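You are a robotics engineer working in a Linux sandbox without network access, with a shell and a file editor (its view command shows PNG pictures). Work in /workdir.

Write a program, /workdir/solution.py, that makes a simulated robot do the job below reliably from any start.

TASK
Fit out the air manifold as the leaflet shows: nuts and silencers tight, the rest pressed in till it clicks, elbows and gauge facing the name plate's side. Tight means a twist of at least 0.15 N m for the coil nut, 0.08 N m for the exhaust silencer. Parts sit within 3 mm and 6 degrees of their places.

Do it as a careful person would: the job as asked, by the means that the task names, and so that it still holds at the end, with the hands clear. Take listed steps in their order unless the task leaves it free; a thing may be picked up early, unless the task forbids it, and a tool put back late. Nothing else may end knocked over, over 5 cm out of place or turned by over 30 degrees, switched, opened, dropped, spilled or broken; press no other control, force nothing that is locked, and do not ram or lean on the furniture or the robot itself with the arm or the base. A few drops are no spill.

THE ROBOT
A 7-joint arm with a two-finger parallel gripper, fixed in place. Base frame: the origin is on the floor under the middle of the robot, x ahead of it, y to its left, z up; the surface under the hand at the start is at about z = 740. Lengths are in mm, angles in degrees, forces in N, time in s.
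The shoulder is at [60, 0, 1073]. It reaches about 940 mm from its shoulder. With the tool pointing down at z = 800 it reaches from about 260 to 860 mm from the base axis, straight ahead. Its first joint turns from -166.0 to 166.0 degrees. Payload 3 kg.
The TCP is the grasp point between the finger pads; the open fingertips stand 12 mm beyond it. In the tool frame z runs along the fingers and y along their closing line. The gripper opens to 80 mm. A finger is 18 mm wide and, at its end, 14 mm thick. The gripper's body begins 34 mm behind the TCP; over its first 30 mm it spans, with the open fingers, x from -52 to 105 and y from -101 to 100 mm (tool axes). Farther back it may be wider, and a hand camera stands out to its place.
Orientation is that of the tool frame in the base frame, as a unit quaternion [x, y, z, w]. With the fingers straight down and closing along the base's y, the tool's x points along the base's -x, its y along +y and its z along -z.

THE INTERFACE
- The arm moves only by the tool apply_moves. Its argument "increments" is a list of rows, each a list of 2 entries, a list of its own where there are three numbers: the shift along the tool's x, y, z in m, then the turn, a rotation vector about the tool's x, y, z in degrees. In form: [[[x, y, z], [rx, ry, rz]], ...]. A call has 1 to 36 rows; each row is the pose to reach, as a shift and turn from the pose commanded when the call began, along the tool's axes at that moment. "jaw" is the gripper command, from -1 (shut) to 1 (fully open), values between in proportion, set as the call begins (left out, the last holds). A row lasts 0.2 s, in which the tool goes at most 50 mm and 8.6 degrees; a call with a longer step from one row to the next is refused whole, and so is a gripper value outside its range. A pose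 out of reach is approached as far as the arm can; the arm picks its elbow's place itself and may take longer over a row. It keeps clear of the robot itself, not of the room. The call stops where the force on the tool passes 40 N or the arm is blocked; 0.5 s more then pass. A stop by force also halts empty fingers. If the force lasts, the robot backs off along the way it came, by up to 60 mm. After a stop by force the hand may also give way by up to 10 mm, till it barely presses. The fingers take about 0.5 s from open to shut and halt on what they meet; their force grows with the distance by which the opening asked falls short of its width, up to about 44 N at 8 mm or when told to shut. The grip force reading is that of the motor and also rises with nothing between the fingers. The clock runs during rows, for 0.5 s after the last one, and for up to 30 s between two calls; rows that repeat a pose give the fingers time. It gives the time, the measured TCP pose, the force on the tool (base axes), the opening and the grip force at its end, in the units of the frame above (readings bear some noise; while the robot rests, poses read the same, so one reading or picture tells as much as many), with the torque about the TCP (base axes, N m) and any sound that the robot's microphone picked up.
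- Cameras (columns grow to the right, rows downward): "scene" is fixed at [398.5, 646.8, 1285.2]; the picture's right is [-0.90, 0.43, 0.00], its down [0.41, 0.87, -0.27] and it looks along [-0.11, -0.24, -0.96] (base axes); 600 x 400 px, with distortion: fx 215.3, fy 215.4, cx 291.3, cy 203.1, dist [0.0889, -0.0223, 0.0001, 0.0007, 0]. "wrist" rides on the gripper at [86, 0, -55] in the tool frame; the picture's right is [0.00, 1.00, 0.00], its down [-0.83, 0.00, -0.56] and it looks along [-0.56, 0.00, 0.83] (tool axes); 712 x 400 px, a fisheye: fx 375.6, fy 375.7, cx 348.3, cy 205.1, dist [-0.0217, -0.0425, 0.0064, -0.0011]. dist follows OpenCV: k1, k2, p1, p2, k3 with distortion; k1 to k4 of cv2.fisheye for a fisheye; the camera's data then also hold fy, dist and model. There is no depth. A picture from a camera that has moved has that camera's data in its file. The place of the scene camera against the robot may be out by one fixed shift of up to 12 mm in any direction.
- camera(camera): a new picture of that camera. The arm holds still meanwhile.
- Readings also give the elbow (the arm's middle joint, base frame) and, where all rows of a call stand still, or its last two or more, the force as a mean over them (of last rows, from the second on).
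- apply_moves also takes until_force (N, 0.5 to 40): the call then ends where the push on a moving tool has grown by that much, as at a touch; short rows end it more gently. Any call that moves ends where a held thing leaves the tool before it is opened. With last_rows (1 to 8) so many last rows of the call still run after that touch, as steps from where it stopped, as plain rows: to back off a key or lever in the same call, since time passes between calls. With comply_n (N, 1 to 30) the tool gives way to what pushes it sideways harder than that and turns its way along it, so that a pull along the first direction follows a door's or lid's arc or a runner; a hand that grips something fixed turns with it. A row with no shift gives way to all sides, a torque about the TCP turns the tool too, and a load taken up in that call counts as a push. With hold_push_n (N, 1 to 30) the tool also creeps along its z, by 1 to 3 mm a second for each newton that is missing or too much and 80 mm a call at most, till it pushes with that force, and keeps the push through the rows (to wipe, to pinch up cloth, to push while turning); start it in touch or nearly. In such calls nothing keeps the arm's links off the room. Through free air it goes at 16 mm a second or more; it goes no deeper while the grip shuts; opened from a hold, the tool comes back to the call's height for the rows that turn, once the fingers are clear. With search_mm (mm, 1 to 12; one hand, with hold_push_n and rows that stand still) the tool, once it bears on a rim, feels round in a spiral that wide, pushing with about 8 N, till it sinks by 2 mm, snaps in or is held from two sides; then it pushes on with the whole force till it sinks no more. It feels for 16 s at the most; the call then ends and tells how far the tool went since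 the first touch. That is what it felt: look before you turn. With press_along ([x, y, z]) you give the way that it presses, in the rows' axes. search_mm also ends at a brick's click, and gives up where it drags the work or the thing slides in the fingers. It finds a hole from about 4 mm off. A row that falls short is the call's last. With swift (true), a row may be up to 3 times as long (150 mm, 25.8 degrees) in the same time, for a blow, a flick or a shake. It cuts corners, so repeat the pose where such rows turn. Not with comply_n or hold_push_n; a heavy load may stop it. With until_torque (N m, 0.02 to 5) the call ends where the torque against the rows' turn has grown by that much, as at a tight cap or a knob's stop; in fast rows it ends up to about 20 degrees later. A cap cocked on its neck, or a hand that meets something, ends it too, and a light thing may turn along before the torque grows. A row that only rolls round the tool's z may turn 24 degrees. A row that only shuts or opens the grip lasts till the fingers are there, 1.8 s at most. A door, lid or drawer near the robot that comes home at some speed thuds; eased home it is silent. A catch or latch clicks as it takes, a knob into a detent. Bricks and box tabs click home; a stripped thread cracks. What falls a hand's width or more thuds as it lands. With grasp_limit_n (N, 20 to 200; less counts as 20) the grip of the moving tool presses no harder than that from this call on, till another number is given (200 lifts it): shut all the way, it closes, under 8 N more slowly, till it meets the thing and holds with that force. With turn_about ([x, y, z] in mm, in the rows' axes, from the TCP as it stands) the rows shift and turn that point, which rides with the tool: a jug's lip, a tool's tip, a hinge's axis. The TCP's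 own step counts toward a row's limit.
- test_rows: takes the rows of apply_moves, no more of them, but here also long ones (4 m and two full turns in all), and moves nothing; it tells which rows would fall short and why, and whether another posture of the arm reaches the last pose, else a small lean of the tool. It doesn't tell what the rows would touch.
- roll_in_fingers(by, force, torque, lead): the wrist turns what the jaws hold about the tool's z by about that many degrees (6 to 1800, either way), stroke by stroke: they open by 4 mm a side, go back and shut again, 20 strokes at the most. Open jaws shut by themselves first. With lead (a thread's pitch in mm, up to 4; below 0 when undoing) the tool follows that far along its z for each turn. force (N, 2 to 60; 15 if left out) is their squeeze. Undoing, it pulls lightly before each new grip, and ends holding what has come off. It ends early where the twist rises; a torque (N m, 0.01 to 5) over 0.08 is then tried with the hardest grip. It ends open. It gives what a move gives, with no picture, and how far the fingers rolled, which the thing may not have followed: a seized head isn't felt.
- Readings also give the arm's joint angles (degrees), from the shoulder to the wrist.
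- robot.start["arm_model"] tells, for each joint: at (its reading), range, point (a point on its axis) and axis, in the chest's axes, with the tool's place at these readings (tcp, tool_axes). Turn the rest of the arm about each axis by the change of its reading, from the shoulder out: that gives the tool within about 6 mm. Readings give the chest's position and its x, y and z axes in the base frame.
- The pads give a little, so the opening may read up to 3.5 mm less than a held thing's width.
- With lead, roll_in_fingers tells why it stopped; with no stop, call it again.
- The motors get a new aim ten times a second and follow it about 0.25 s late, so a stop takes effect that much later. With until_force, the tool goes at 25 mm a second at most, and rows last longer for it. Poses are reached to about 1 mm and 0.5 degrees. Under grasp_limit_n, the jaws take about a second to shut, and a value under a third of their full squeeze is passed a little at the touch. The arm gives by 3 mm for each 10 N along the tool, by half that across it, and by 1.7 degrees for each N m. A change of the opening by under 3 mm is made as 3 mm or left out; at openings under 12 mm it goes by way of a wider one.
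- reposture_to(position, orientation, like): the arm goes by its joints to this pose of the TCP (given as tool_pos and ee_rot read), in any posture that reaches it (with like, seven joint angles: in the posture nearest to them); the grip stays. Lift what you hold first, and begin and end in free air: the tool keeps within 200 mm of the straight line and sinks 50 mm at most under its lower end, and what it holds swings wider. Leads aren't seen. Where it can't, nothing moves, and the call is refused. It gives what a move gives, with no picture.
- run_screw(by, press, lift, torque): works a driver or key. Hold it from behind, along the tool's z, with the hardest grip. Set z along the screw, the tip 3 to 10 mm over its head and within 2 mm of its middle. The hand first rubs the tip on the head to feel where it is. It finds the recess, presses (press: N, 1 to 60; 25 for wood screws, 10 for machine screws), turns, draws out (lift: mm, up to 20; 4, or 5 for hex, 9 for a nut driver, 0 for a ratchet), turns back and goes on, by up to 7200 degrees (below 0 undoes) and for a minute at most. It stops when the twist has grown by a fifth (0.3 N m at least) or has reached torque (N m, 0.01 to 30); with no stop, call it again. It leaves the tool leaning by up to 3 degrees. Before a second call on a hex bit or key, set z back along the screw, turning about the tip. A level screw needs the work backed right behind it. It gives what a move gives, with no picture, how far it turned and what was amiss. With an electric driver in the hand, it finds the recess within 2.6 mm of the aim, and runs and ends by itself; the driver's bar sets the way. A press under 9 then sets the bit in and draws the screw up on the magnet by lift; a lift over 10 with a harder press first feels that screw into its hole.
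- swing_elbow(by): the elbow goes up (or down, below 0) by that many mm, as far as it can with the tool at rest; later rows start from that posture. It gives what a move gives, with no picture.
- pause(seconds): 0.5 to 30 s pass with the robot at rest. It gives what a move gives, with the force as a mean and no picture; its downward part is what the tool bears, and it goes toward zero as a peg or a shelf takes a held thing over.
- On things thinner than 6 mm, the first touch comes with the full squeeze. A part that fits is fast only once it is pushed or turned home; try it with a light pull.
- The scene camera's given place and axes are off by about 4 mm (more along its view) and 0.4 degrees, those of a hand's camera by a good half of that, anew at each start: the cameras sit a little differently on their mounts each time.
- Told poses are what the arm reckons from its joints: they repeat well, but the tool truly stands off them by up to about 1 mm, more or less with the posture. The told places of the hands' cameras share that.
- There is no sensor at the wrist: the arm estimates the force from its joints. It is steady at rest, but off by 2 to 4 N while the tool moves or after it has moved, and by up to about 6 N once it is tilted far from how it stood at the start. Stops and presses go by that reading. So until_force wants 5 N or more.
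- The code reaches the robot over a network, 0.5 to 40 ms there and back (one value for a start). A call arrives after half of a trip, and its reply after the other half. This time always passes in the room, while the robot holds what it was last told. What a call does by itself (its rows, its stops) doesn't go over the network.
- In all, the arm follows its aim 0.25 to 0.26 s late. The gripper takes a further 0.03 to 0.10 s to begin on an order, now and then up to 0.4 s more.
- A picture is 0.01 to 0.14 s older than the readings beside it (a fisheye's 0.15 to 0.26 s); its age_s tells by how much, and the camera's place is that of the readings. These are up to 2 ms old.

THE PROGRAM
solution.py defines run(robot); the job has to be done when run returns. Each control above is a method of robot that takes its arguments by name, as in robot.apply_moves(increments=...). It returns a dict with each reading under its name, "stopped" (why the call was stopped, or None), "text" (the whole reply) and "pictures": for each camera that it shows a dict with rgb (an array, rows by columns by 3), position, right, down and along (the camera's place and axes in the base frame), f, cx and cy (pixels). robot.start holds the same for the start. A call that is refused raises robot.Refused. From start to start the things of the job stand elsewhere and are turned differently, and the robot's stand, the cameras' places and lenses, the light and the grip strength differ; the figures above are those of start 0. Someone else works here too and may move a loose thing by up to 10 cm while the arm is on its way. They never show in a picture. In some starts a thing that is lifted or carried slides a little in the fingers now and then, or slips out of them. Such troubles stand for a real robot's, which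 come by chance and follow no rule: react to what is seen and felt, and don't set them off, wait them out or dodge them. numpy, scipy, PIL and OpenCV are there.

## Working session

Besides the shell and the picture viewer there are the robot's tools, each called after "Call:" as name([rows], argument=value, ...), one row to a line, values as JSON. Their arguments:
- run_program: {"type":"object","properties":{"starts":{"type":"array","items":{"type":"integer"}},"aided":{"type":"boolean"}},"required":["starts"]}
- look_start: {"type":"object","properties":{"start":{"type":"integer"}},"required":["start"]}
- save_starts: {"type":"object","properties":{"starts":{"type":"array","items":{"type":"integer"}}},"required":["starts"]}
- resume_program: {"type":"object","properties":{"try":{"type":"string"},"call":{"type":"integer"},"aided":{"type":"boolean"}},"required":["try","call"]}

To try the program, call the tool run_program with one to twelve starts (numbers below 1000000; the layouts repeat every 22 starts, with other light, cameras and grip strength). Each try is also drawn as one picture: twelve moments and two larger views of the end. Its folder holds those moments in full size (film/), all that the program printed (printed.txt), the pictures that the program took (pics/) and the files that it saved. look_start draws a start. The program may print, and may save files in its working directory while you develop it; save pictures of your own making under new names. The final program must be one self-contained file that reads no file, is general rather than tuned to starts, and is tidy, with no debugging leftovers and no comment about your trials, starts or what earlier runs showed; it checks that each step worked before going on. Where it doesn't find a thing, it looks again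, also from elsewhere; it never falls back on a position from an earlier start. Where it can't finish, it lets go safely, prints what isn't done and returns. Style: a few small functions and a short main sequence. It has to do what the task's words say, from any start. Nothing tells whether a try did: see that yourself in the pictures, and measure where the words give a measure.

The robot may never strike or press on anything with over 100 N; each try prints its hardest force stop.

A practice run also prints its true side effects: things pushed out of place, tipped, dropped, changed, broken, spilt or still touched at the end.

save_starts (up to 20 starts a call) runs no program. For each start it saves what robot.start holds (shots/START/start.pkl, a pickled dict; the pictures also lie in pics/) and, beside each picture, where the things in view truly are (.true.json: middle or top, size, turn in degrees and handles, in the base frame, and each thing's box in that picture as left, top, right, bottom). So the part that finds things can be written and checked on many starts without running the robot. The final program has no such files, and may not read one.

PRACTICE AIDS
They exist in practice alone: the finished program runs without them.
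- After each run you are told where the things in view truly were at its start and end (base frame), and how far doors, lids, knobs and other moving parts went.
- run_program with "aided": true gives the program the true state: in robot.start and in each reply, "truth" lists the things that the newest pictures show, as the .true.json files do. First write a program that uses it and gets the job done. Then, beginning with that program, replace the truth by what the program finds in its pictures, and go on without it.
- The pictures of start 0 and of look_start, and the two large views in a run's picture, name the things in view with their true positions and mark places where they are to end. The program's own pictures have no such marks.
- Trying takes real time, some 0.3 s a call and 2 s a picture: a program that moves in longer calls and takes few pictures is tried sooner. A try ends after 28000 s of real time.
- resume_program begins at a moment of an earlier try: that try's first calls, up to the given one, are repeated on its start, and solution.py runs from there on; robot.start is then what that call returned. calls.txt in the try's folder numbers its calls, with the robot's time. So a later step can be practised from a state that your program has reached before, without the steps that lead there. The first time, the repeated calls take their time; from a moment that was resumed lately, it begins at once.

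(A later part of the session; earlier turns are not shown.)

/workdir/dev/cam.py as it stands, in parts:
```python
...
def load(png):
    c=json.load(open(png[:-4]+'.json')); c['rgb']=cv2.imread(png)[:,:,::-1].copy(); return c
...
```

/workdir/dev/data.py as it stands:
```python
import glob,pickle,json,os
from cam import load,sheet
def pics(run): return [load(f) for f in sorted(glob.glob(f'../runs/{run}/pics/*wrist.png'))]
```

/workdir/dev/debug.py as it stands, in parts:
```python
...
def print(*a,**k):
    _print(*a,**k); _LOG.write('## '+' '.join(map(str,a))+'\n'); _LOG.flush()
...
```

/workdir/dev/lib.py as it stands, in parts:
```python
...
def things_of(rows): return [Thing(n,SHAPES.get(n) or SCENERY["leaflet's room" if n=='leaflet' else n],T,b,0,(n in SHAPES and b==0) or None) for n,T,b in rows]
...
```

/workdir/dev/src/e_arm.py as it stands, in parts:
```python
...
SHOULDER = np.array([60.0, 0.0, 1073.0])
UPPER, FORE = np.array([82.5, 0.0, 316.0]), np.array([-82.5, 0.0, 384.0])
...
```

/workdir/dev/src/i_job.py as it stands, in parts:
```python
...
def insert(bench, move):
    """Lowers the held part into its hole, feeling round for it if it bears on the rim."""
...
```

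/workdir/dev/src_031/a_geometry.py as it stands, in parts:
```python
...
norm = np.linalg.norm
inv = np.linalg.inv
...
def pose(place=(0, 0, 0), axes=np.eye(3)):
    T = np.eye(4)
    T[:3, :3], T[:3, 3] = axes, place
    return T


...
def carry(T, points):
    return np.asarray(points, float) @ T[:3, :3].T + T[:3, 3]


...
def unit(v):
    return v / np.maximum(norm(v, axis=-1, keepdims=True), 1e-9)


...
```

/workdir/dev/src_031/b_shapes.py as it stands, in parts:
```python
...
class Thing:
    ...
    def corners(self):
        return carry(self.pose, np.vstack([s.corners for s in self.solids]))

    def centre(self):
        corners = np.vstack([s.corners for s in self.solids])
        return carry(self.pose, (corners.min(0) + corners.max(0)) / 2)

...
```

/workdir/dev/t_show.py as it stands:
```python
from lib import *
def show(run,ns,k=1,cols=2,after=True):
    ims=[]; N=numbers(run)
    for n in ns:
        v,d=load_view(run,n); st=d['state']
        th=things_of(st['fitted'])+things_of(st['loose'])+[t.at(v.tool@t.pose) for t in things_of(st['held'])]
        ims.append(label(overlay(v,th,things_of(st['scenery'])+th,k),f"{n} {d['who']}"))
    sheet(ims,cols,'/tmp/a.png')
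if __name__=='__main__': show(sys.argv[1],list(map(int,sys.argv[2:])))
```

```bash
cd /workdir/dev; echo 130; grep "^##" ../runs/031_start130/log.txt | grep -v "fit \|presence" | tail -42 | cut -c1-170 | uniq -c; echo 128; awk '/cap slipped/{p=1} p' ../runs/031_start128/log.txt | grep "^## MOVE\|Trying\|found\|make_out" | cut -c1-150 | head -64
```

```text
130
      1 ## picture 39 survey
      1 ## picture 42 survey
      1 ## picture 45 look_down_at
      1 ## picture 48 look_down_at
      1 ## picture 54 look_down_at
      1 ## picture 57 look_down_at
      1 ## picture 60 look_down_at
      1 ## picture 63 look_down_at
      1 ## survey 80.9 cpu 51 fix [-1.  -1.6 -1.4 -0.1  0.1 -0.2] parts 18 {}
      1 ## picture 66 look_down_at
      1 ## MOVE silencer [114.4 547.7 748.3] -> rack [196.1 741.  760. ] w 15 lean -50 43 cost 5.7 cpu 58
      1 ## picture 70 take
      1 ##   make_out silencer [114.4 547.7 740. ] -> ('same', array([-0.4, -0. , -0. , -0. , -0. ,  0.2]))
      1 ## picture 79 sight
      1 ## MOVE silencer [196.5 741.5 771.7] -> block [239.  393.1 774. ] w 15 lean 0 0 cost 0.6 cpu 61
      1 ## picture 89 take
      1 ##   make_out elbow [102.6 846.9 740. ] -> ('same', array([ 0.5,  0. , -0. , -0. ,  0. ,  0.2]))
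      1 ##   make_out silencer [196.5 741.5 760.3] -> ('same', array([ 0.4,  0. , -0.2, -0.7, -1.3, -0.7]))
      1 ## picture 98 sight
      1 ## picture 142 seat_part
      1 ## picture 147 look_down_at
      1 ## MOVE silencer [149.4 799.5 748.3] -> table [ 31.9 572.2 749. ] w 15 lean 15 15 cost 6.7 cpu 74
      1 ## picture 151 take
      1 ##   make_out silencer [149.4 799.5 740. ] -> None
      1 ##   found silencer [183.3 890.3 748.3] [-1.  -0.  -0.1]
      1 ## Trying again: the silencer does not lie as it did.
      1 ## MOVE elbow [102.7 846.9 747. ] -> table [484.6 374.  747. ] w 32.16290433154095 lean -30 -30 cost 7.8 cpu 83
      1 ## picture 156 take
      1 ##   make_out elbow [102.7 846.9 740. ] -> ('same', array([ 0.2,  0.3, -0. ,  0. , -0. , -0.8]))
     11 ## Trying again: no silencer can be brought to its seat.
      1 ## Stopped: the silencer could not be fitted. Still to be fitted: silencer, coil, coil, coil, nut, nut, nut, plug, plug, plug, elbow, elbow, elbow, cap, cap, cap, gauge.
      1 ## end t 443.4 cpu 102 calls 168
128
## Trying again: the cap slipped out of the fingers.
## MOVE cap [238.3 530.4 747.1] -> rack [262.  631.7 759.9] w 14 lean 20 -70 cost 9.4 cpu 359
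##   make_out cap [238.3 530.4 740.1] -> ('same', array([-0.3, -0.6, -0. ,  0. , -0. ,  0.3]))
## MOVE cap [262.  631.9 761. ] -> block [482.5 342.  773.9] w 14 lean 0 0 cost 8.5 cpu 362
##   make_out cap [262.  631.9 760. ] -> ('same', array([-0.5,  1.1, -0.8, -0.3, -0.3,  1.4]))
## MOVE cap [229.8 450.2 747.1] -> rack [327.  626.3 759.9] w 14 lean -50 40 cost 8.7 cpu 373
##   make_out cap [229.8 450.2 740.1] -> ('same', array([-0.6, -0.4, -0. ,  0. ,  0. , -0.5]))
## MOVE cap [326.9 626.4 761.4] -> block [504.7 402.4 774.1] w 14 lean 0 0 cost 8.6 cpu 376
##   make_out cap [326.9 626.4 760.5] -> ('same', array([ 0.6,  0.7, -1.4, -0.2,  0.1, -2. ]))
## MOVE cap [337.4 483.1 747.1] -> table [105.6 549.8 747.1] w 14 lean 0 0 cost 9.5 cpu 386
##   make_out cap [337.4 483.1 740.1] -> ('same', array([-0.1, -0. , -0. , -0. , -0. ,  1. ]))
## Trying again: the cap slipped out of the fingers.
##   found cap [214.6 563.3 755.1] [-0.  0. -1.]
## MOVE cap [214.3 563.8 755.1] -> table [ 91.5 565.  756.1] w 13.892935108542687 lean 0 0 cost 5.3 cpu 400
##   make_out cap [214.3 563.8 740.1] -> ('same', array([ 0.2, -0. , -0. ,  0. ,  0. ,  0.3]))
##   make_out cap [ 91.5 564.9 740.1] -> ('cap', array([ 91.5, 564.9, 755.1]), array([-0.,  0., -1.]))
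## MOVE cap [ 91.5 564.9 755.1] -> table [105.6 550.8 756.1] w 13.850163083071049 lean 0 0 cost 5.3 cpu 420
##   make_out cap [ 91.5 564.9 740.1] -> ('same', array([ 0.2,  0.2, -0. ,  0. ,  0. , -0.4]))
##   make_out cap [105.7 550.9 740.1] -> ('cap', array([105.6, 551.3, 755.1]), array([-0.,  0., -1.]))
## MOVE cap [105.6 551.3 755.1] -> table [105.6 550.8 756.1] w 13.862671114907453 lean 0 0 cost 5.4 cpu 431
##   make_out cap [105.6 551.3 740.1] -> ('same', array([ 1. ,  0.6, -0. ,  0. , -0. , -0.4]))
##   make_out cap [106.  550.5 740.1] -> ('cap', array([106.3, 550.8, 755.1]), array([-0., -0., -1.]))
## MOVE cap [106.3 550.8 755.1] -> table [105.6 550.8 756.1] w 13.857367955134736 lean 0 0 cost 5.4 cpu 443
##   make_out cap [106.3 550.8 740.1] -> ('same', array([-0.2,  1.1, -0. ,  0. ,  0. ,  4.1]))
##   make_out cap [105.7 550.9 740.1] -> ('cap', array([105.3, 549.6, 755.1]), array([-0.,  0., -1.]))
## MOVE cap [105.3 549.6 755.1] -> table [105.6 550.8 756.1] w 13.84491415314691 lean 0 0 cost 5.3 cpu 455
##   make_out cap [105.3 549.6 740.1] -> ('same', array([-0.2,  0.3, -0. , -0. ,  0. ,  1.4]))
##   make_out cap [105.9 550.9 740.1] -> ('cap', array([105.4, 550.7, 755.1]), array([-0.,  0., -1.]))
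## MOVE cap [105.4 550.7 755.1] -> table [105.6 550.8 756.1] w 13.874040346157784 lean 0 0 cost 5.3 cpu 475
##   make_out cap [105.4 550.7 740.1] -> ('same', array([ 0.3,  0.2, -0. ,  0. ,  0. ,  3.9]))
##   make_out cap [105.6 550.7 740.1] -> ('cap', array([106.2, 550.4, 755.1]), array([-0., -0., -1.]))
## MOVE cap [106.2 550.4 755.1] -> table [162.  494.1 756.1] w 13.85998723151938 lean 0 0 cost 5.4 cpu 486
##   make_out cap [106.2 550.4 740.1] -> ('same', array([-0.2,  1. , -0. ,  0. , -0. ,  1.6]))
##   make_out cap [161.7 494.5 740.1] -> ('cap', array([162.4, 494.9, 755.1]), array([ 0., -0., -1.]))
## MOVE cap [162.4 494.9 755.1] -> table [218.4 437.3 756.1] w 13.964484597786463 lean -10 -10 cost 5.4 cpu 508
##   make_out cap [162.4 494.9 740.1] -> ('same', array([ 0. ,  0.2, -0. ,  0. , -0. , -3. ]))
##   make_out cap [218.5 437.7 740.1] -> ('cap', array([218.2, 437.5, 755.1]), array([ 0., -0., -1.]))
## MOVE cap [218.2 437.5 755.1] -> table [218.4 437.3 756.1] w 13.925455362401692 lean -10 -10 cost 5.4 cpu 521
##   make_out cap [218.2 437.5 740.1] -> ('same', array([ 0.7, -0.3, -0. ,  0. ,  0. , -0.8]))
##   make_out cap [218.  437.4 740.1] -> ('cap', array([218.1, 437.2, 755.1]), array([ 0.,  0., -1.]))
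## MOVE cap [218.1 437.2 755.1] -> table [162.  494.1 756.1] w 13.975043991054394 lean -10 -10 cost 5.4 cpu 541
##   make_out cap [218.1 437.2 740.1] -> ('same', array([ 0. ,  0.1, -0. ,  0. ,  0. , -1.1]))
##   make_out cap [161.7 494.1 740.1] -> ('cap', array([161.1, 494.4, 755.1]), array([-0., -0., -1.]))
## MOVE cap [161.1 494.4 755.1] -> table [105.6 550.8 756.1] w 13.932866749477313 lean -10 -10 cost 5.4 cpu 557
##   make_out cap [161.1 494.4 740.1] -> ('same', array([ 0.6, -0.1, -0. ,  0. , -0. ,  4.5]))
##   make_out cap [106.  550.7 740.1] -> ('cap', array([105.2, 550.5, 755.1]), array([-0.,  0., -1.]))
## MOVE cap [105.2 550.5 755.1] -> table [218.4 437.3 756.1] w 13.872017139863118 lean 0 0 cost 5.4 cpu 577
##   make_out cap [105.2 550.5 740.1] -> ('same', array([ 0.4,  1. , -0. ,  0. ,  0. , -0.9]))
##   make_out cap [218.7 437.9 740.1] -> ('cap', array([219.1, 437.7, 755.1]), array([-0., -0., -1.]))
## MOVE cap [219.1 437.7 755.1] -> table [218.4 437.3 756.1] w 13.927410793097412 lean -10 -10 cost 5.4 cpu 592
##   make_out cap [219.1 437.7 740.1] -> ('same', array([ 0.4,  0.8, -0. ,  0. , -0. , -4.7]))
##   make_out cap [218.6 437.3 740.1] -> ('cap', array([218.2, 436.3, 755.1]), array([-0.,  0., -1.]))
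## MOVE cap [218.2 436.3 755.1] -> table [162.  494.1 756.1] w 13.971279120531541 lean -10 -10 cost 5.6 cpu 612
##   make_out cap [218.2 436.3 740.1] -> ('same', array([ 0.6, -0.1, -0. ,  0. , -0. ,  1.7]))
##   make_out cap [161.8 494.1 740.1] -> ('cap', array([161.3, 494.3, 755.1]), array([-0., -0., -1.]))
## MOVE cap [161.3 494.3 755.1] -> table [162.  494.1 756.1] w 13.925841402416012 lean -10 -10 cost 5.4 cpu 624
##   make_out cap [161.3 494.3 740.1] -> ('same', array([ 0.3,  0. , -0. ,  0. ,  0. ,  2.6]))
##   make_out cap [162.5 494.2 740.1] -> ('cap', array([162. , 494.3, 755.1]), array([-0.,  0., -1.]))
## MOVE cap [162.  494.3 755.1] -> table [303.2 408.8 756.1] w 13.964209749981677 lean -10 -10 cost 5.5 cpu 643
##   make_out cap [162.  494.3 740.1] -> ('same', array([ 0.5,  0.4, -0. ,  0. , -0. ,  0.5]))
##   make_out cap [303.5 408.8 740.1] -> ('cap', array([303. , 408.3, 755.1]), array([-0., -0., -1.]))
## MOVE cap [303.  408.3 755.1] -> table [176.2 508.2 756.1] w 13.99381011600816 lean 0 0 cost 5.5 cpu 661
##   make_out cap [303.  408.3 740.1] -> ('same', array([ 0.7,  0.2, -0. ,  0. , -0. ,  1.6]))
##   make_out cap [175.8 508.3 740.1] -> ('cap', array([175.3, 508. , 755.1]), array([ 0.,  0., -1.]))
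```

```bash
cd /workdir/dev; python3 t_show.py 031_start130 147 151 156 66; cat > /tmp/t3.py <<'F'
import sys; sys.path.insert(0,'/workdir/dev')
from lib import *
st=pickle.load(open('../runs/031_start130/final.pkl','rb'))
sc=things_of(st['scenery']); L=things_of(st['loose']); F=things_of(st['fitted'])
p=[p for p in L if p.name=='silencer'][0]
print(p.centre(),p.pose[:3,2],p.blur,'dist',norm(p.centre()-SHOULDER),'radial',unit((p.centre()-SHOULDER)[:2]),'in table',carry(inv(sc[0].pose),p.centre()),'nearest corner',norm(p.corners()-SHOULDER,axis=1).min())
print('max reach',norm(UPPER)+norm(FORE)+np.hypot(88,207))
F
python3 /tmp/t3.py
```

```text
[183.3 890.3 748.3] [-0.7  0.7 -0.1] 215.7628334573281 dist 955.5933835426576 radial [0.1 1. ] in table [-480.8   73.1    8.3] nearest corner 941.5468858320155
max reach 944.2830810521552
```

View /tmp/a.png

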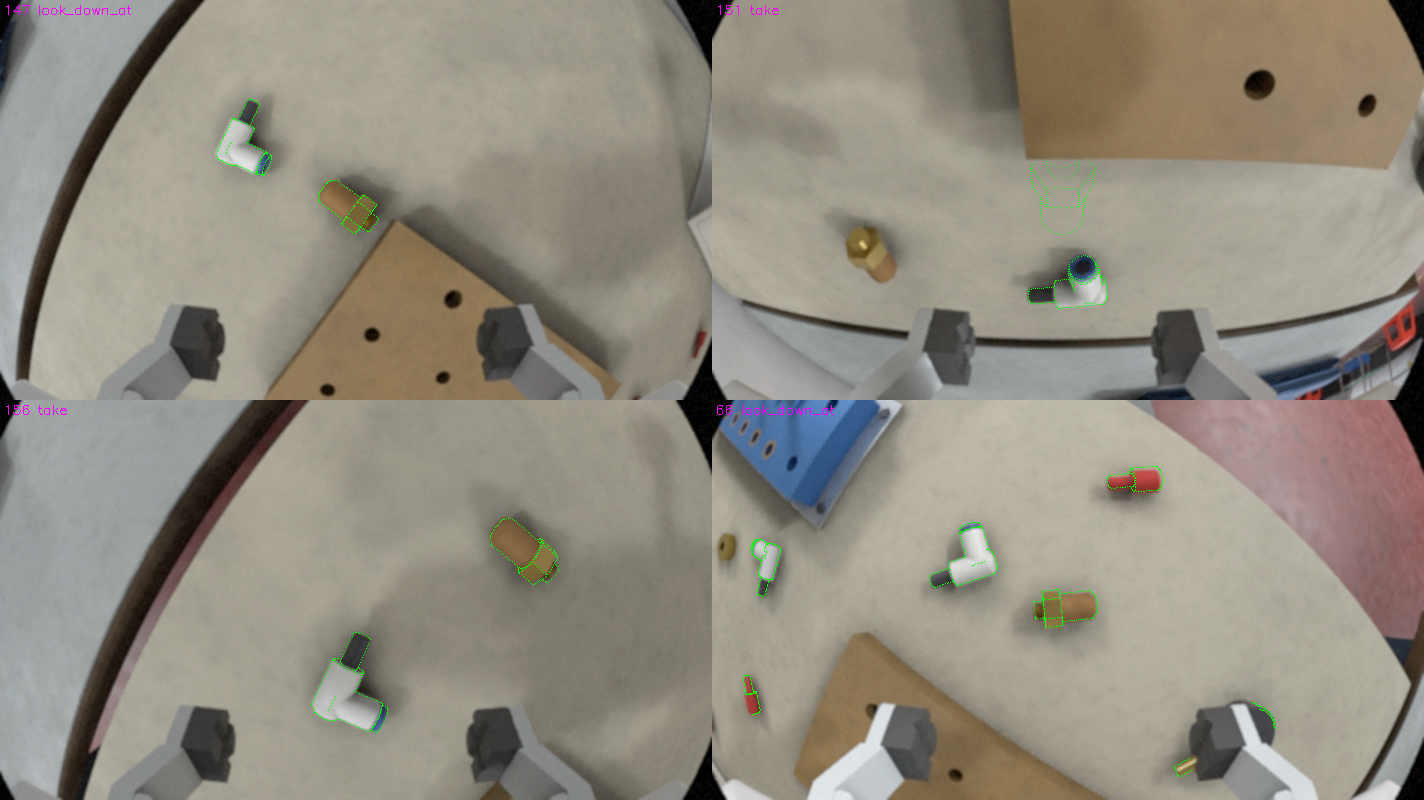

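```bash
cd /workdir/dev && cat src/g_plan.py
```

```text
# ---------------------------------------------------------------- planning

# Where a part may be pinched: the middle of the pads, the closing line, the width there, and a cost.
PINCHES = {
    "silencer": [((0, 0, 23), Y, 15, 0)],
    "coil": [((0, 0, 22), X, 28, 0), ((0, 0, 29), Y, 30, 2)],
    "nut": [((0, 0, 11), Y, 22.6, 0)],
    "plug": [((0, 0, 18), X, 26, 0), ((0, 2.5, 15), Y, 31, 5), ((0, 0, 9), Z, 34, 5)],
    "elbow": [((0, -3, 17), X, 14, 0), ((0, -8, 16), Y, 30, 5)],
    "cap": [((0, 0, 12), Y, 14, 0), ((0, 0, 16), Y, 14, 2)],
    "gauge": [((0, 0, 36), Y, 20, 0), ((0, 0, 33), X, 40.5, 5)],
}
# How far above the table a fingertip may end and still hold a lying part.
BITES = {"silencer": 6.5, "coil": 20, "nut": 7.5, "plug": 21, "elbow": 5.5, "cap": 5.5, "gauge": 15}
ROUND = ("silencer", "nut", "cap")
RACKS = {"silencer": ("rack", THREAD_HOLES), "plug": ("plug rack", PEG_HOLES), "elbow": ("rack", STEM_HOLES),
         "cap": ("rack", STEM_HOLES), "gauge": ("rack", STEM_HOLES)}
ROUTES = (("block",), ("rack", "block"), ("table", "block"), ("table", "rack", "block"))
ASIDE = ("aside",)
PLAY, RELEASE = 10, 5  # by how much the jaws are wider than a part as they come to it, and as they leave it
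TWISTS = {"silencer": 0.12, "nut": 0.22}  # in N m, half as much again as is asked for
STROKE = 80


@dataclass
class Move:
    """One pick and place: a part goes from `source` to a `place` on a host; `grasp` is the tool in its frame."""
    cost: float
    part: Thing
    source: np.ndarray
    grasp: np.ndarray
    width: float
    host: Thing
    place: np.ndarray

    @property
    def goal(self):
        return self.host.pose @ self.place

    def placed(self):
        return replace(self.part, pose=self.goal, blur=0, doubts=0, host=self.host)


def alike(kind, T):
    """The poses of a part that can't be told from T."""
    return [T @ turn(Z, yaw) for yaw in range(0, 360, 10)] if kind in ROUND and abs(T[2, 2]) > 0.9 else [T]


def free_spots(room, table, near):
    """A few open places on the table within easy reach."""
    spots = carry(table.pose, [(x, y, 0) for x in range(-500, 501, 20) for y in range(-270, 271, 20)])
    openness = np.minimum(room.distances(np.pad(spots, ((0, 0), (0, 1)))).min(0), 100)
    strays = np.maximum(abs(norm((spots - SHOULDER)[:, :2], axis=1) - 560) - 100, 0)
    chosen = []
    for k in np.argsort(0.08 * norm(spots - near, axis=1) + 0.4 * strays - openness):
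        if len(chosen) < 4 and openness[k] > 42 and all(norm(spots[k] - other) > 70 for other in chosen):
            chosen.append(spots[k])
    return chosen


def lowest_tip(tool, y):
    return carry(tool, [(-9, y, 12), (9, y, 12)])[:, 2].min()


def square_grips(part, leans):
    """Tool poses that pinch a part as listed, each with its cost, the part's pose that it counts on, and the width."""
    floor = part.corners()[:, 2].min()
    for source, (centre, axis, width, cost) in product(alike(part.name, part.pose), PINCHES[part.name]):
        closing = source[:3, :3] @ axis
        for side, lean in product((90, -90), leans) if abs(closing[2]) < 0.2 else ():
            tool = hand_pose(carry(source, centre), heading(closing) + side, lean) @ shift(z=-3)
            yield raised(tool, max(0, floor + 2 - lowest_tip(tool, 0))), cost + (lean / 60) ** 2, source, width


def skewed_grips(part):
    """Like square_grips, but from any side and even tipped; the part turns in such a grip, so it is only moved."""
    points = carry(part.pose, np.vstack([s.edges[:, 0] for s in part.solids]))
    middle, floor = points.mean(0), points[:, 2].min()
    for tip, lean, azimuth, bite in product((0, 6, -6, 12, -12, 20, -20), (0, -10, 10, -20, 20, -30, 30, -40, -50),
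                                            range(0, 360, 10), (0.6, 1)):
        along, across, _ = ((points - middle) @ turn(Z, azimuth)[:3, :3]).T
        swath = across[abs(along) < 14]
        width = np.ptp(swath) + abs(tip) / 4
        centre = carry(turn(Z, azimuth), (0, swath.min() + np.ptp(swath) / 2, 0))
        tool = hand_pose(middle + centre, azimuth, lean) @ turn(X, tip) @ shift(z=-3)
        upper = max(lowest_tip(tool, width / 2), lowest_tip(tool, -width / 2))
        if width + PLAY < 80:
            cost = width / 10 + abs(tip) / 3 + 2 * bite + (lean / 60) ** 2
            yield raised(tool, floor + bite * BITES[part.name] - upper), cost, part.pose, width


class Planner:
    """Finds how to get one part to its seat: straight, by standing it up in a rack, or by laying it elsewhere first."""

    def __init__(self, part, seat, room, scenery, whim):
        self.kind, self.room, self.whim = part.name, room, whim
        rack, holes = RACKS.get(self.kind, ("rack", ()))
        holes = [T for T in (scenery[rack].pose @ shift(*at) for at in holes)
                 if room.distances(np.array([[*T[:3, 3] + 20 * Z, 0]])).min() > 12]
        spots = free_spots(room, scenery["table"], part.centre())
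        usual, rare = RESTS[self.kind]
        rests = usual + (rare[:2] if self.kind in ("coil", "gauge") else [])
        self.hosts = {**scenery, "rack": scenery[rack], "aside": scenery["table"]}
        self.goals = {
            "block": [(0, T) for T in alike(self.kind, seat)],
            "rack": [(0, T @ turn(Z, yaw)) for T in holes for yaw in range(0, 360, 15)],
            "table": [(drop / 2, raised(resting(self.kind, rest, yaw, spot).pose, drop))
                      for spot, rest, yaw, drop in product(spots, rests, range(0, 360, 30), (0, 12))],
            "aside": [(0, resting(self.kind, -part.pose[2, :3], yaw, spot).pose)
                      for spot, yaw in product(spots, range(0, 360, 30))],
        }

    def grasps(self, part, stage):
        """The ways to grip a part for a stage: cost, the part's pose, grasp, width, and the goals that it serves."""
        upright = stage == "block" and self.kind != "coil"
        steepness = 0.995 if upright else 0.85 if stage == "block" else 0.33
        grips = skewed_grips(part) if stage == "aside" else square_grips(part, (0,) if upright else range(-60, 31, 5))
        ups = np.reshape([goal[2, :3] for _, goal in self.goals[stage]], (-1, 3))
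        for tool, cost, source, width in grips:
            grasp = inv(source) @ tool
            serves = ups @ grasp[:3, 2] < -steepness
            if serves.any() and np.isfinite(self.room.cost(tool, width + PLAY)):
                yield cost + self.room.cost(tool, width + PLAY), source, grasp, width, serves

    def placing(self, tool, width, stage):
        """The cost of setting the part down from a tool pose, and of turning it there if it is screwed."""
        if stage == "block" and self.kind in TWISTS:
            return max(self.room.cost(tool @ turn(Z, angle), width + PLAY) for angle in range(-20, STROKE + 21, 20))
        return self.room.cost(tool, width + RELEASE)

    def moves(self, part, stage):
        """The best move to each goal of a stage, the cheapest first."""
        grasps, moves, host = {}, [], self.hosts[stage]
        for grasp in sorted(islice(self.grasps(part, stage), 400), key=first):
            grasps.setdefault((grasp[2].round(1) + 0.0).tobytes(), grasp)
        for k, (extra, goal) in enumerate(self.goals[stage]):
            options = (Move(cost + extra + self.placing(goal @ grasp, width, stage) + self.whim(),
                            part, source, grasp, width, host, inv(host.pose) @ goal)
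                       for cost, source, grasp, width, serves in grasps.values() if serves[k])
            moves += sorted(islice((move for move in options if np.isfinite(move.cost)), 4), key=cost_of)[:1]
        return sorted(moves, key=cost_of)

    def first_move(self, part, route):
        """The move that begins a route, if all of the route can be done."""
        return next((move for move in self.moves(part, route[0])[:60]
                     if len(route) == 1 or self.first_move(part.at(move.goal), route[1:])), None)
```

```bash
cd /workdir/dev && cat src/i_job.py
```

```text
# ---------------------------------------------------------------- choosing the next move

# The leaflet's steps: each part and its seat on the block.
STEPS = ([("silencer", shift(*at)) for at in EXHAUSTS]
         + [("coil", shift(*at)) for at in STEMS]
         + [("nut", shift(*at, 32)) for at in STEMS]
         + [("plug", shift(x, y + 31, 14)) for x, y in STEMS]
         + [("elbow", shift(*at)) for at in PORTS[0:6:2]]
         + [("cap", shift(*at)) for at in PORTS[1:6:2]]
         + [("gauge", shift(*PORTS[6]))])


def is_urgent(bench, part):
    """Whether a part lies on the block, or so near it that the hand will hardly get at it when its turn comes."""
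    block, last = bench.scenery["block"], max(k for k, (kind, _) in enumerate(STEPS) if kind == part.name)
    offset = abs(carry(inv(block.pose), part.centre())[:2])
    if (offset < (134, 42)).all() or (offset > (220, 170)).any():
        return offset[0] < 134 and offset[1] < 42
    earlier = [Thing(kind, SHAPES[kind], block.pose @ seat) for kind, seat in STEPS[:last]]
    room = Room([*bench.scenery.values(), *earlier])
    grips = ((posture(tool), width + PLAY) for tool, _, _, width in islice(skewed_grips(part), 650))
    return last > len(bench.fitted) and not any(q is not None and room.gaps(q, gap)[1:].min() > 8 for q, gap in grips)


def best_move(bench, kind, seat, whim):
    """The first move of the shortest route for any part of a kind; but what is or will be in the way goes first."""
    parts = [part for part in bench.loose if part.name == kind]
    urgent = [part for part in bench.loose if whim < 5 and is_urgent(bench, part)]
    near = [other for other in bench.loose if any(0 < norm(other.centre() - part.centre()) < 130 for part in parts)]
    planners = {part: Planner(part, seat, bench.room(part), bench.scenery, lambda: whim * bench.chance.random())
                for part in parts + urgent + near}
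    for candidates, route in [*product([[part for part in urgent if part in parts]], ROUTES), (urgent, ASIDE),
                              *product([parts], ROUTES), (parts, ASIDE), (near, ASIDE)]:
        moves = list(filter(None, (planners[part].first_move(part, route) for part in candidates)))
        if moves:
            return min(moves, key=lambda move: move.cost + min(move.part.blur, 600) / 30)
    return None


def next_move(bench, kind, seat, whim):
    """The best next move, planned on a close look at the part that it moves; `whim` lets chance into the choice."""
    for _ in range(8):
        if all(part.name != kind for part in bench.loose):
            bench.search(20)
        parts = [part for part in bench.loose if part.name == kind]
        move = best_move(bench, kind, bench.scenery["block"].pose @ seat, whim)
        doubtful = move.part if move else max(parts, key=attrgetter("blur"), default=None)
        if not doubtful or doubtful.blur <= SHARP:
            break
        bench.take_stock(bench.look_down_at(doubtful.centre()), doubtful)
        doubtful.blur = min(doubtful.blur, SHARP)
    if not move:
        raise Trouble(f"no {kind} can be brought to its seat" if parts else f"no {kind} was found")
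    return move


# ---------------------------------------------------------------- handling the parts

# How far above its seat a part meets the rim of its hole, and where it comes to bear before it is made fast.
ENTRY = {"silencer": (5, 4.3), "coil": (41, 0), "nut": (9, 7.5), "plug": (8, 6),
         "elbow": (14, 1.6), "cap": (14, 1.6), "gauge": (14, 1.6)}
PITCH = 1.2


def bearing(move):
    return ENTRY[move.part.name][1] if move.host.name == "block" else 0


def take(bench, move):
    """Checks from just above that the part still lies there, and grips it."""
    arm, part, planned = bench.arm, move.part, move.source @ move.grasp
    before, opening = part.pose, min(move.width + 40, 80)
    bench.travel(links(bench.room().open_above(posture(planned), planned[2, 3] + 35, opening))[1], opening)
    bench.take_stock(bench.look(), part)
    if part not in bench.loose:
        raise Trouble(f"the {part.name} does not lie as it did")
    source = part.pose @ inv(before) @ move.source
    tool = pose((source @ move.grasp)[:3, 3], planned[:3, :3])
    if part.name not in ROUND or abs(source[2, 2]) < 0.9:
        tool = nudged(tool, twist_between(move.source, source) * (0, 0, 0, 0, 0, 1))
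    if not bench.room(part).admits(tool, move.width + PLAY):
        raise Trouble(f"there is no room to grip the {part.name}")
    arm.move(raised(tool, arm.aim[2, 3] - tool[2, 3]), jaw=(move.width + PLAY) / 40 - 1)
    part.blur, part.host = np.inf, None
    if not arm.move(tool, step=5, until_force=7) and arm.tool[2, 3] > tool[2, 3] + 4:
        raise Trouble(f"the hand met something on its way to the {part.name}")
    arm.grip(0)
    if arm.gap < 5 or move.host.name != "table" and not -4 < arm.gap - move.width < 2:
        arm.grip(move.width + PLAY)
        raise Trouble(f"the {part.name} was not gripped as meant")
    bench.loose.remove(part)
    arm.held = part.at(inv(nudged(tool, twist_between(tool, arm.tool) * (1, 1, 1, 0, 0, 0))) @ source)


# How a part may have shifted in the fingers: how far it slid, how freely it turned, and how unlikely that is.
SHIFTS = ((0, 0.3, 0), (0, 3, 0.08), (4, 3, 0.22), (-4, 3, 0.22), (8, 3, 0.32))


def sight(bench, move):
    """Sees from just above how the part sits in the fingers and where its hole lies."""
    view, host, held, fits = bench.look(), move.host, bench.arm.held, []
    end_on = unit(view.eye - view.tool[:3, 3])[2] > 0.9
    for slide, tilt, odds in SHIFTS[:1] if end_on else SHIFTS:
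        T, agreement = fit([view], held.at(raised(view.tool @ held.pose, -slide)), bench.things(),
                           (1.5, 0.5, 1, 0.5, tilt, 0.5), (6, 4, 2, 2), view.tool[:3, :3])
        fits.append((agreement - odds, agreement, T))
    _, agreement, T = max(fits, key=first)
    if agreement < 0.2:
        raise Trouble(f"the {held.name} does not sit in the fingers as meant")
    held.pose = inv(view.tool) @ T
    seen, agreement = fit([view], host.joined(bench.riders(host)), bench.things(host) + [held.at(T)],
                          (1.5, 1.5, 0.7, 0.05, 0.05, 0.4), (6, 4, 2, 2))
    if agreement < 0.2:
        host.blur = np.inf
        raise Trouble(f"the {host.name} is not where it was")
    bench.shift_fixture(host, seen)


def height(arm, move):
    """How far the held part is above its goal."""
    return (arm.tool @ arm.held.pose - move.goal)[2, 3]


def insert(bench, move):
    """Lowers the held part into its hole, feeling round for it if it bears on the rim."""
    arm, rim = bench.arm, ENTRY[move.part.name][0]
    bench.travel(raised(move.goal @ inv(arm.held.pose), rim + 10))
    sight(bench, move)
    tool = move.goal @ inv(arm.held.pose)
    if not bench.room().admits(raised(tool, 2), arm.gap):
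        raise Trouble(f"there is no room to set the {move.part.name} in")
    arm.move(raised(tool, rim + 5), still=1)
    arm.heard = ""
    arm.move(raised(tool, -2 if move.host.name == "block" else 0), step=3, until_force=6)
    wiggle, search = {"wiggle": True}, {"search_mm": 5}  # a search may drag a light rack along, so there it comes last
    for way in (search, wiggle, None) if move.host.name == "block" else (wiggle, search, None):
        if height(arm, move) < bearing(move) + 3.5:
            return
        if way is None:
            raise Trouble(f"the {move.part.name} did not go into its hole")
        arm.push(10, **way)
        if norm((arm.tool - tool)[:2, 3]) > 3:
            move.host.blur = np.inf


def press_home(arm, move):
    for force in (18, 22, 26, 30, 30, 30):
        if height(arm, move) > 3.5:
            arm.push(13, wiggle=True)
        arm.push(force)
        if "snap" in arm.heard or "click" in arm.heard:
            return
        if height(arm, move) < -8:
            break
    raise Trouble(f"the {move.part.name} did not click")


def screw_tight(arm, move):
    """Turns stroke by stroke till the twist is reached, with the hand following the part down its thread."""
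    kind, seated = move.part.name, move.goal @ inv(arm.held.pose)
    seated = hand_pose(np.r_[move.goal[:2, 3], seated[2, 3]], heading(-seated[:3, 0]))
    arm.held = None
    for stroke in range(1, 60):
        reply = arm.note(arm.robot.roll_in_fingers(by=STROKE, force=45, lead=PITCH, torque=TWISTS[kind]))
        if "rose to the torque" in reply["text"]:
            return
        if arm.gap < move.width:
            break
        arm.move(raised(seated, max(bearing(move) - stroke * STROKE / 360 * PITCH, 0)))
    raise Trouble(f"the {kind} did not take its thread")


def let_go(arm, width):
    """Opens the jaws a little and lifts the hand straight off."""
    arm.held = None
    if arm.gap < width + 3:
        arm.grip(width + RELEASE)
    arm.move(raised(arm.aim, 45), step=10)


def seat_part(bench, move):
    """Puts the held part on the block, makes it fast, and checks in a picture that it sits there."""
    arm, kind = bench.arm, move.part.name
    if norm((move.source - move.goal)[:2, 3]) > 4 or height(arm, move) > bearing(move) + 4:
        insert(bench, move)
    if kind in TWISTS:
        screw_tight(arm, move)
    elif kind != "coil":
        press_home(arm, move)
    let_go(arm, move.width)
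    view, part = bench.look(), move.placed()
    T, agreement = fit([view], part, bench.things(), (0.5, 0.5, 3, 1, 1, 5), (6, 4, 2, 2))
    *_, high, _, _, turned = twist_between(move.goal, T)
    present = presence(view, part.at(T), bench.things())[0] + agreement >= 0.45
    if not present or high > 3 or kind not in ROUND and abs(turned) > 5:
        raise Trouble(f"the {kind} is not in its seat")
    bench.fitted.append(part)


def stand_in_rack(bench, move):
    insert(bench, move)
    bench.loose.append(move.placed())
    let_go(bench.arm, move.width)


def lay_down(bench, tool):
    """Sets the held part on the table from a tool pose."""
    arm = bench.arm
    bench.travel(raised(tool, 15))
    arm.move(tool, step=3, until_force=6)
    bench.loose.append(arm.held.at(arm.tool @ arm.held.pose))
    let_go(arm, arm.gap)


def free_the_hand(bench):
    """Lays a part that is still held down where there is room."""
    arm = bench.arm
    if arm.held and arm.gap >= 4:
        room, part = bench.room(), arm.held.at(arm.tool @ arm.held.pose)
        spots = free_spots(room, bench.scenery["table"], part.centre())
        tools = [resting(part.name, -part.pose[2, :3], yaw, spot + drop * Z).pose @ inv(arm.held.pose)
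                 for drop, spot, yaw in product((1, 8, 16, 30), spots, range(0, 360, 30))]
        lay_down(bench, min(tools, key=lambda T: room.cost(T, arm.gap + RELEASE) + T[2, 3] / 2 + bench.chance.random()))
    arm.held = None


def recover(bench, move):
    """Makes up for what went wrong in the last move, if anything: frees the hand and finds what has gone astray.

    Gives the move anew if its part has stayed in the seat, where it only needs to be made fast."""
    free_the_hand(bench)
    tool, part = bench.arm.tool, None
    for name in SLABS:
        if bench.scenery[name].blur:
            bench.locate(name)
    if move and move.part.name in bench.missing():
        bench.suspect(tool[:3, 3])
        ends = move.placed().at(raised(move.goal, bearing(move) / 2)), replace(move.part, pose=move.source, blur=SHARP)
        part = next((end for end in ends if norm((tool - end.pose @ move.grasp)[:2, 3]) < 12), None)
    if part:
        bench.loose.append(part)
        bench.take_stock(bench.look_down_at(part.centre()), part)
    bench.search(6)
    return part in bench.loose and part.host is bench.scenery["block"] and replace(move, part=part, source=part.pose)


# ---------------------------------------------------------------- the job

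def get_bearings(bench):
    for offset in (0, -13):
        try:
            return bench.survey(offset)
        except Trouble as trouble:
            print(f"Looking again: {trouble}.")
    raise Trouble("the bench could not be made out")


def fit_part(bench, kind, seat):
    """Brings a part of a kind to a seat, move by move, looking and planning anew after each move and each mishap."""
    move, whim = None, 0
    while whim < 12:
        try:
            move = recover(bench, move) or next_move(bench, kind, seat, whim)
            take(bench, move)
            if move.host.name == "block":
                return seat_part(bench, move)
            if move.host.name == "table":
                lay_down(bench, move.goal @ inv(bench.arm.held.pose))
            else:
                stand_in_rack(bench, move)
            move, whim = None, whim + 0.3
        except (Trouble, bench.arm.robot.Refused) as trouble:
            print(f"Trying again: {trouble}.")
            whim += 0.3 if isinstance(trouble, Slip) else 1
    raise Trouble(f"the {kind} could not be fitted")


def check_dial(bench):
    """Looks at that face of the fitted gauge which is turned to the robot."""
    gauge = bench.fitted[-1]
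    across = gauge.pose[:3, 1] * np.sign(gauge.pose[:3, 1] @ (gauge.centre() - SHOULDER))
    if wrong_face(bench.look_down_at(gauge.centre() + 25 * Z, 190, heading(across), slant=44), gauge):
        raise Trouble("the gauge does not face the name plate's side")


def withdraw(bench):
    try:
        free_the_hand(bench)
    except (Trouble, bench.arm.robot.Refused) as trouble:
        print(f"Letting go here: {trouble}.")
        let_go(bench.arm, bench.arm.gap)
    bench.arm.move(raised(bench.arm.aim, 80))


def run(robot):
    bench = Bench(Arm(robot))
    try:
        get_bearings(bench)
        for kind, seat in STEPS:
            fit_part(bench, kind, seat)
        check_dial(bench)
        print("The manifold is fitted out.")
    except (Trouble, robot.Refused) as trouble:
        left = ", ".join(kind for kind, _ in STEPS[len(bench.fitted):])
        print(f"Stopped: {trouble}. Still to be fitted: {left or 'nothing'}.")
    withdraw(bench)
```

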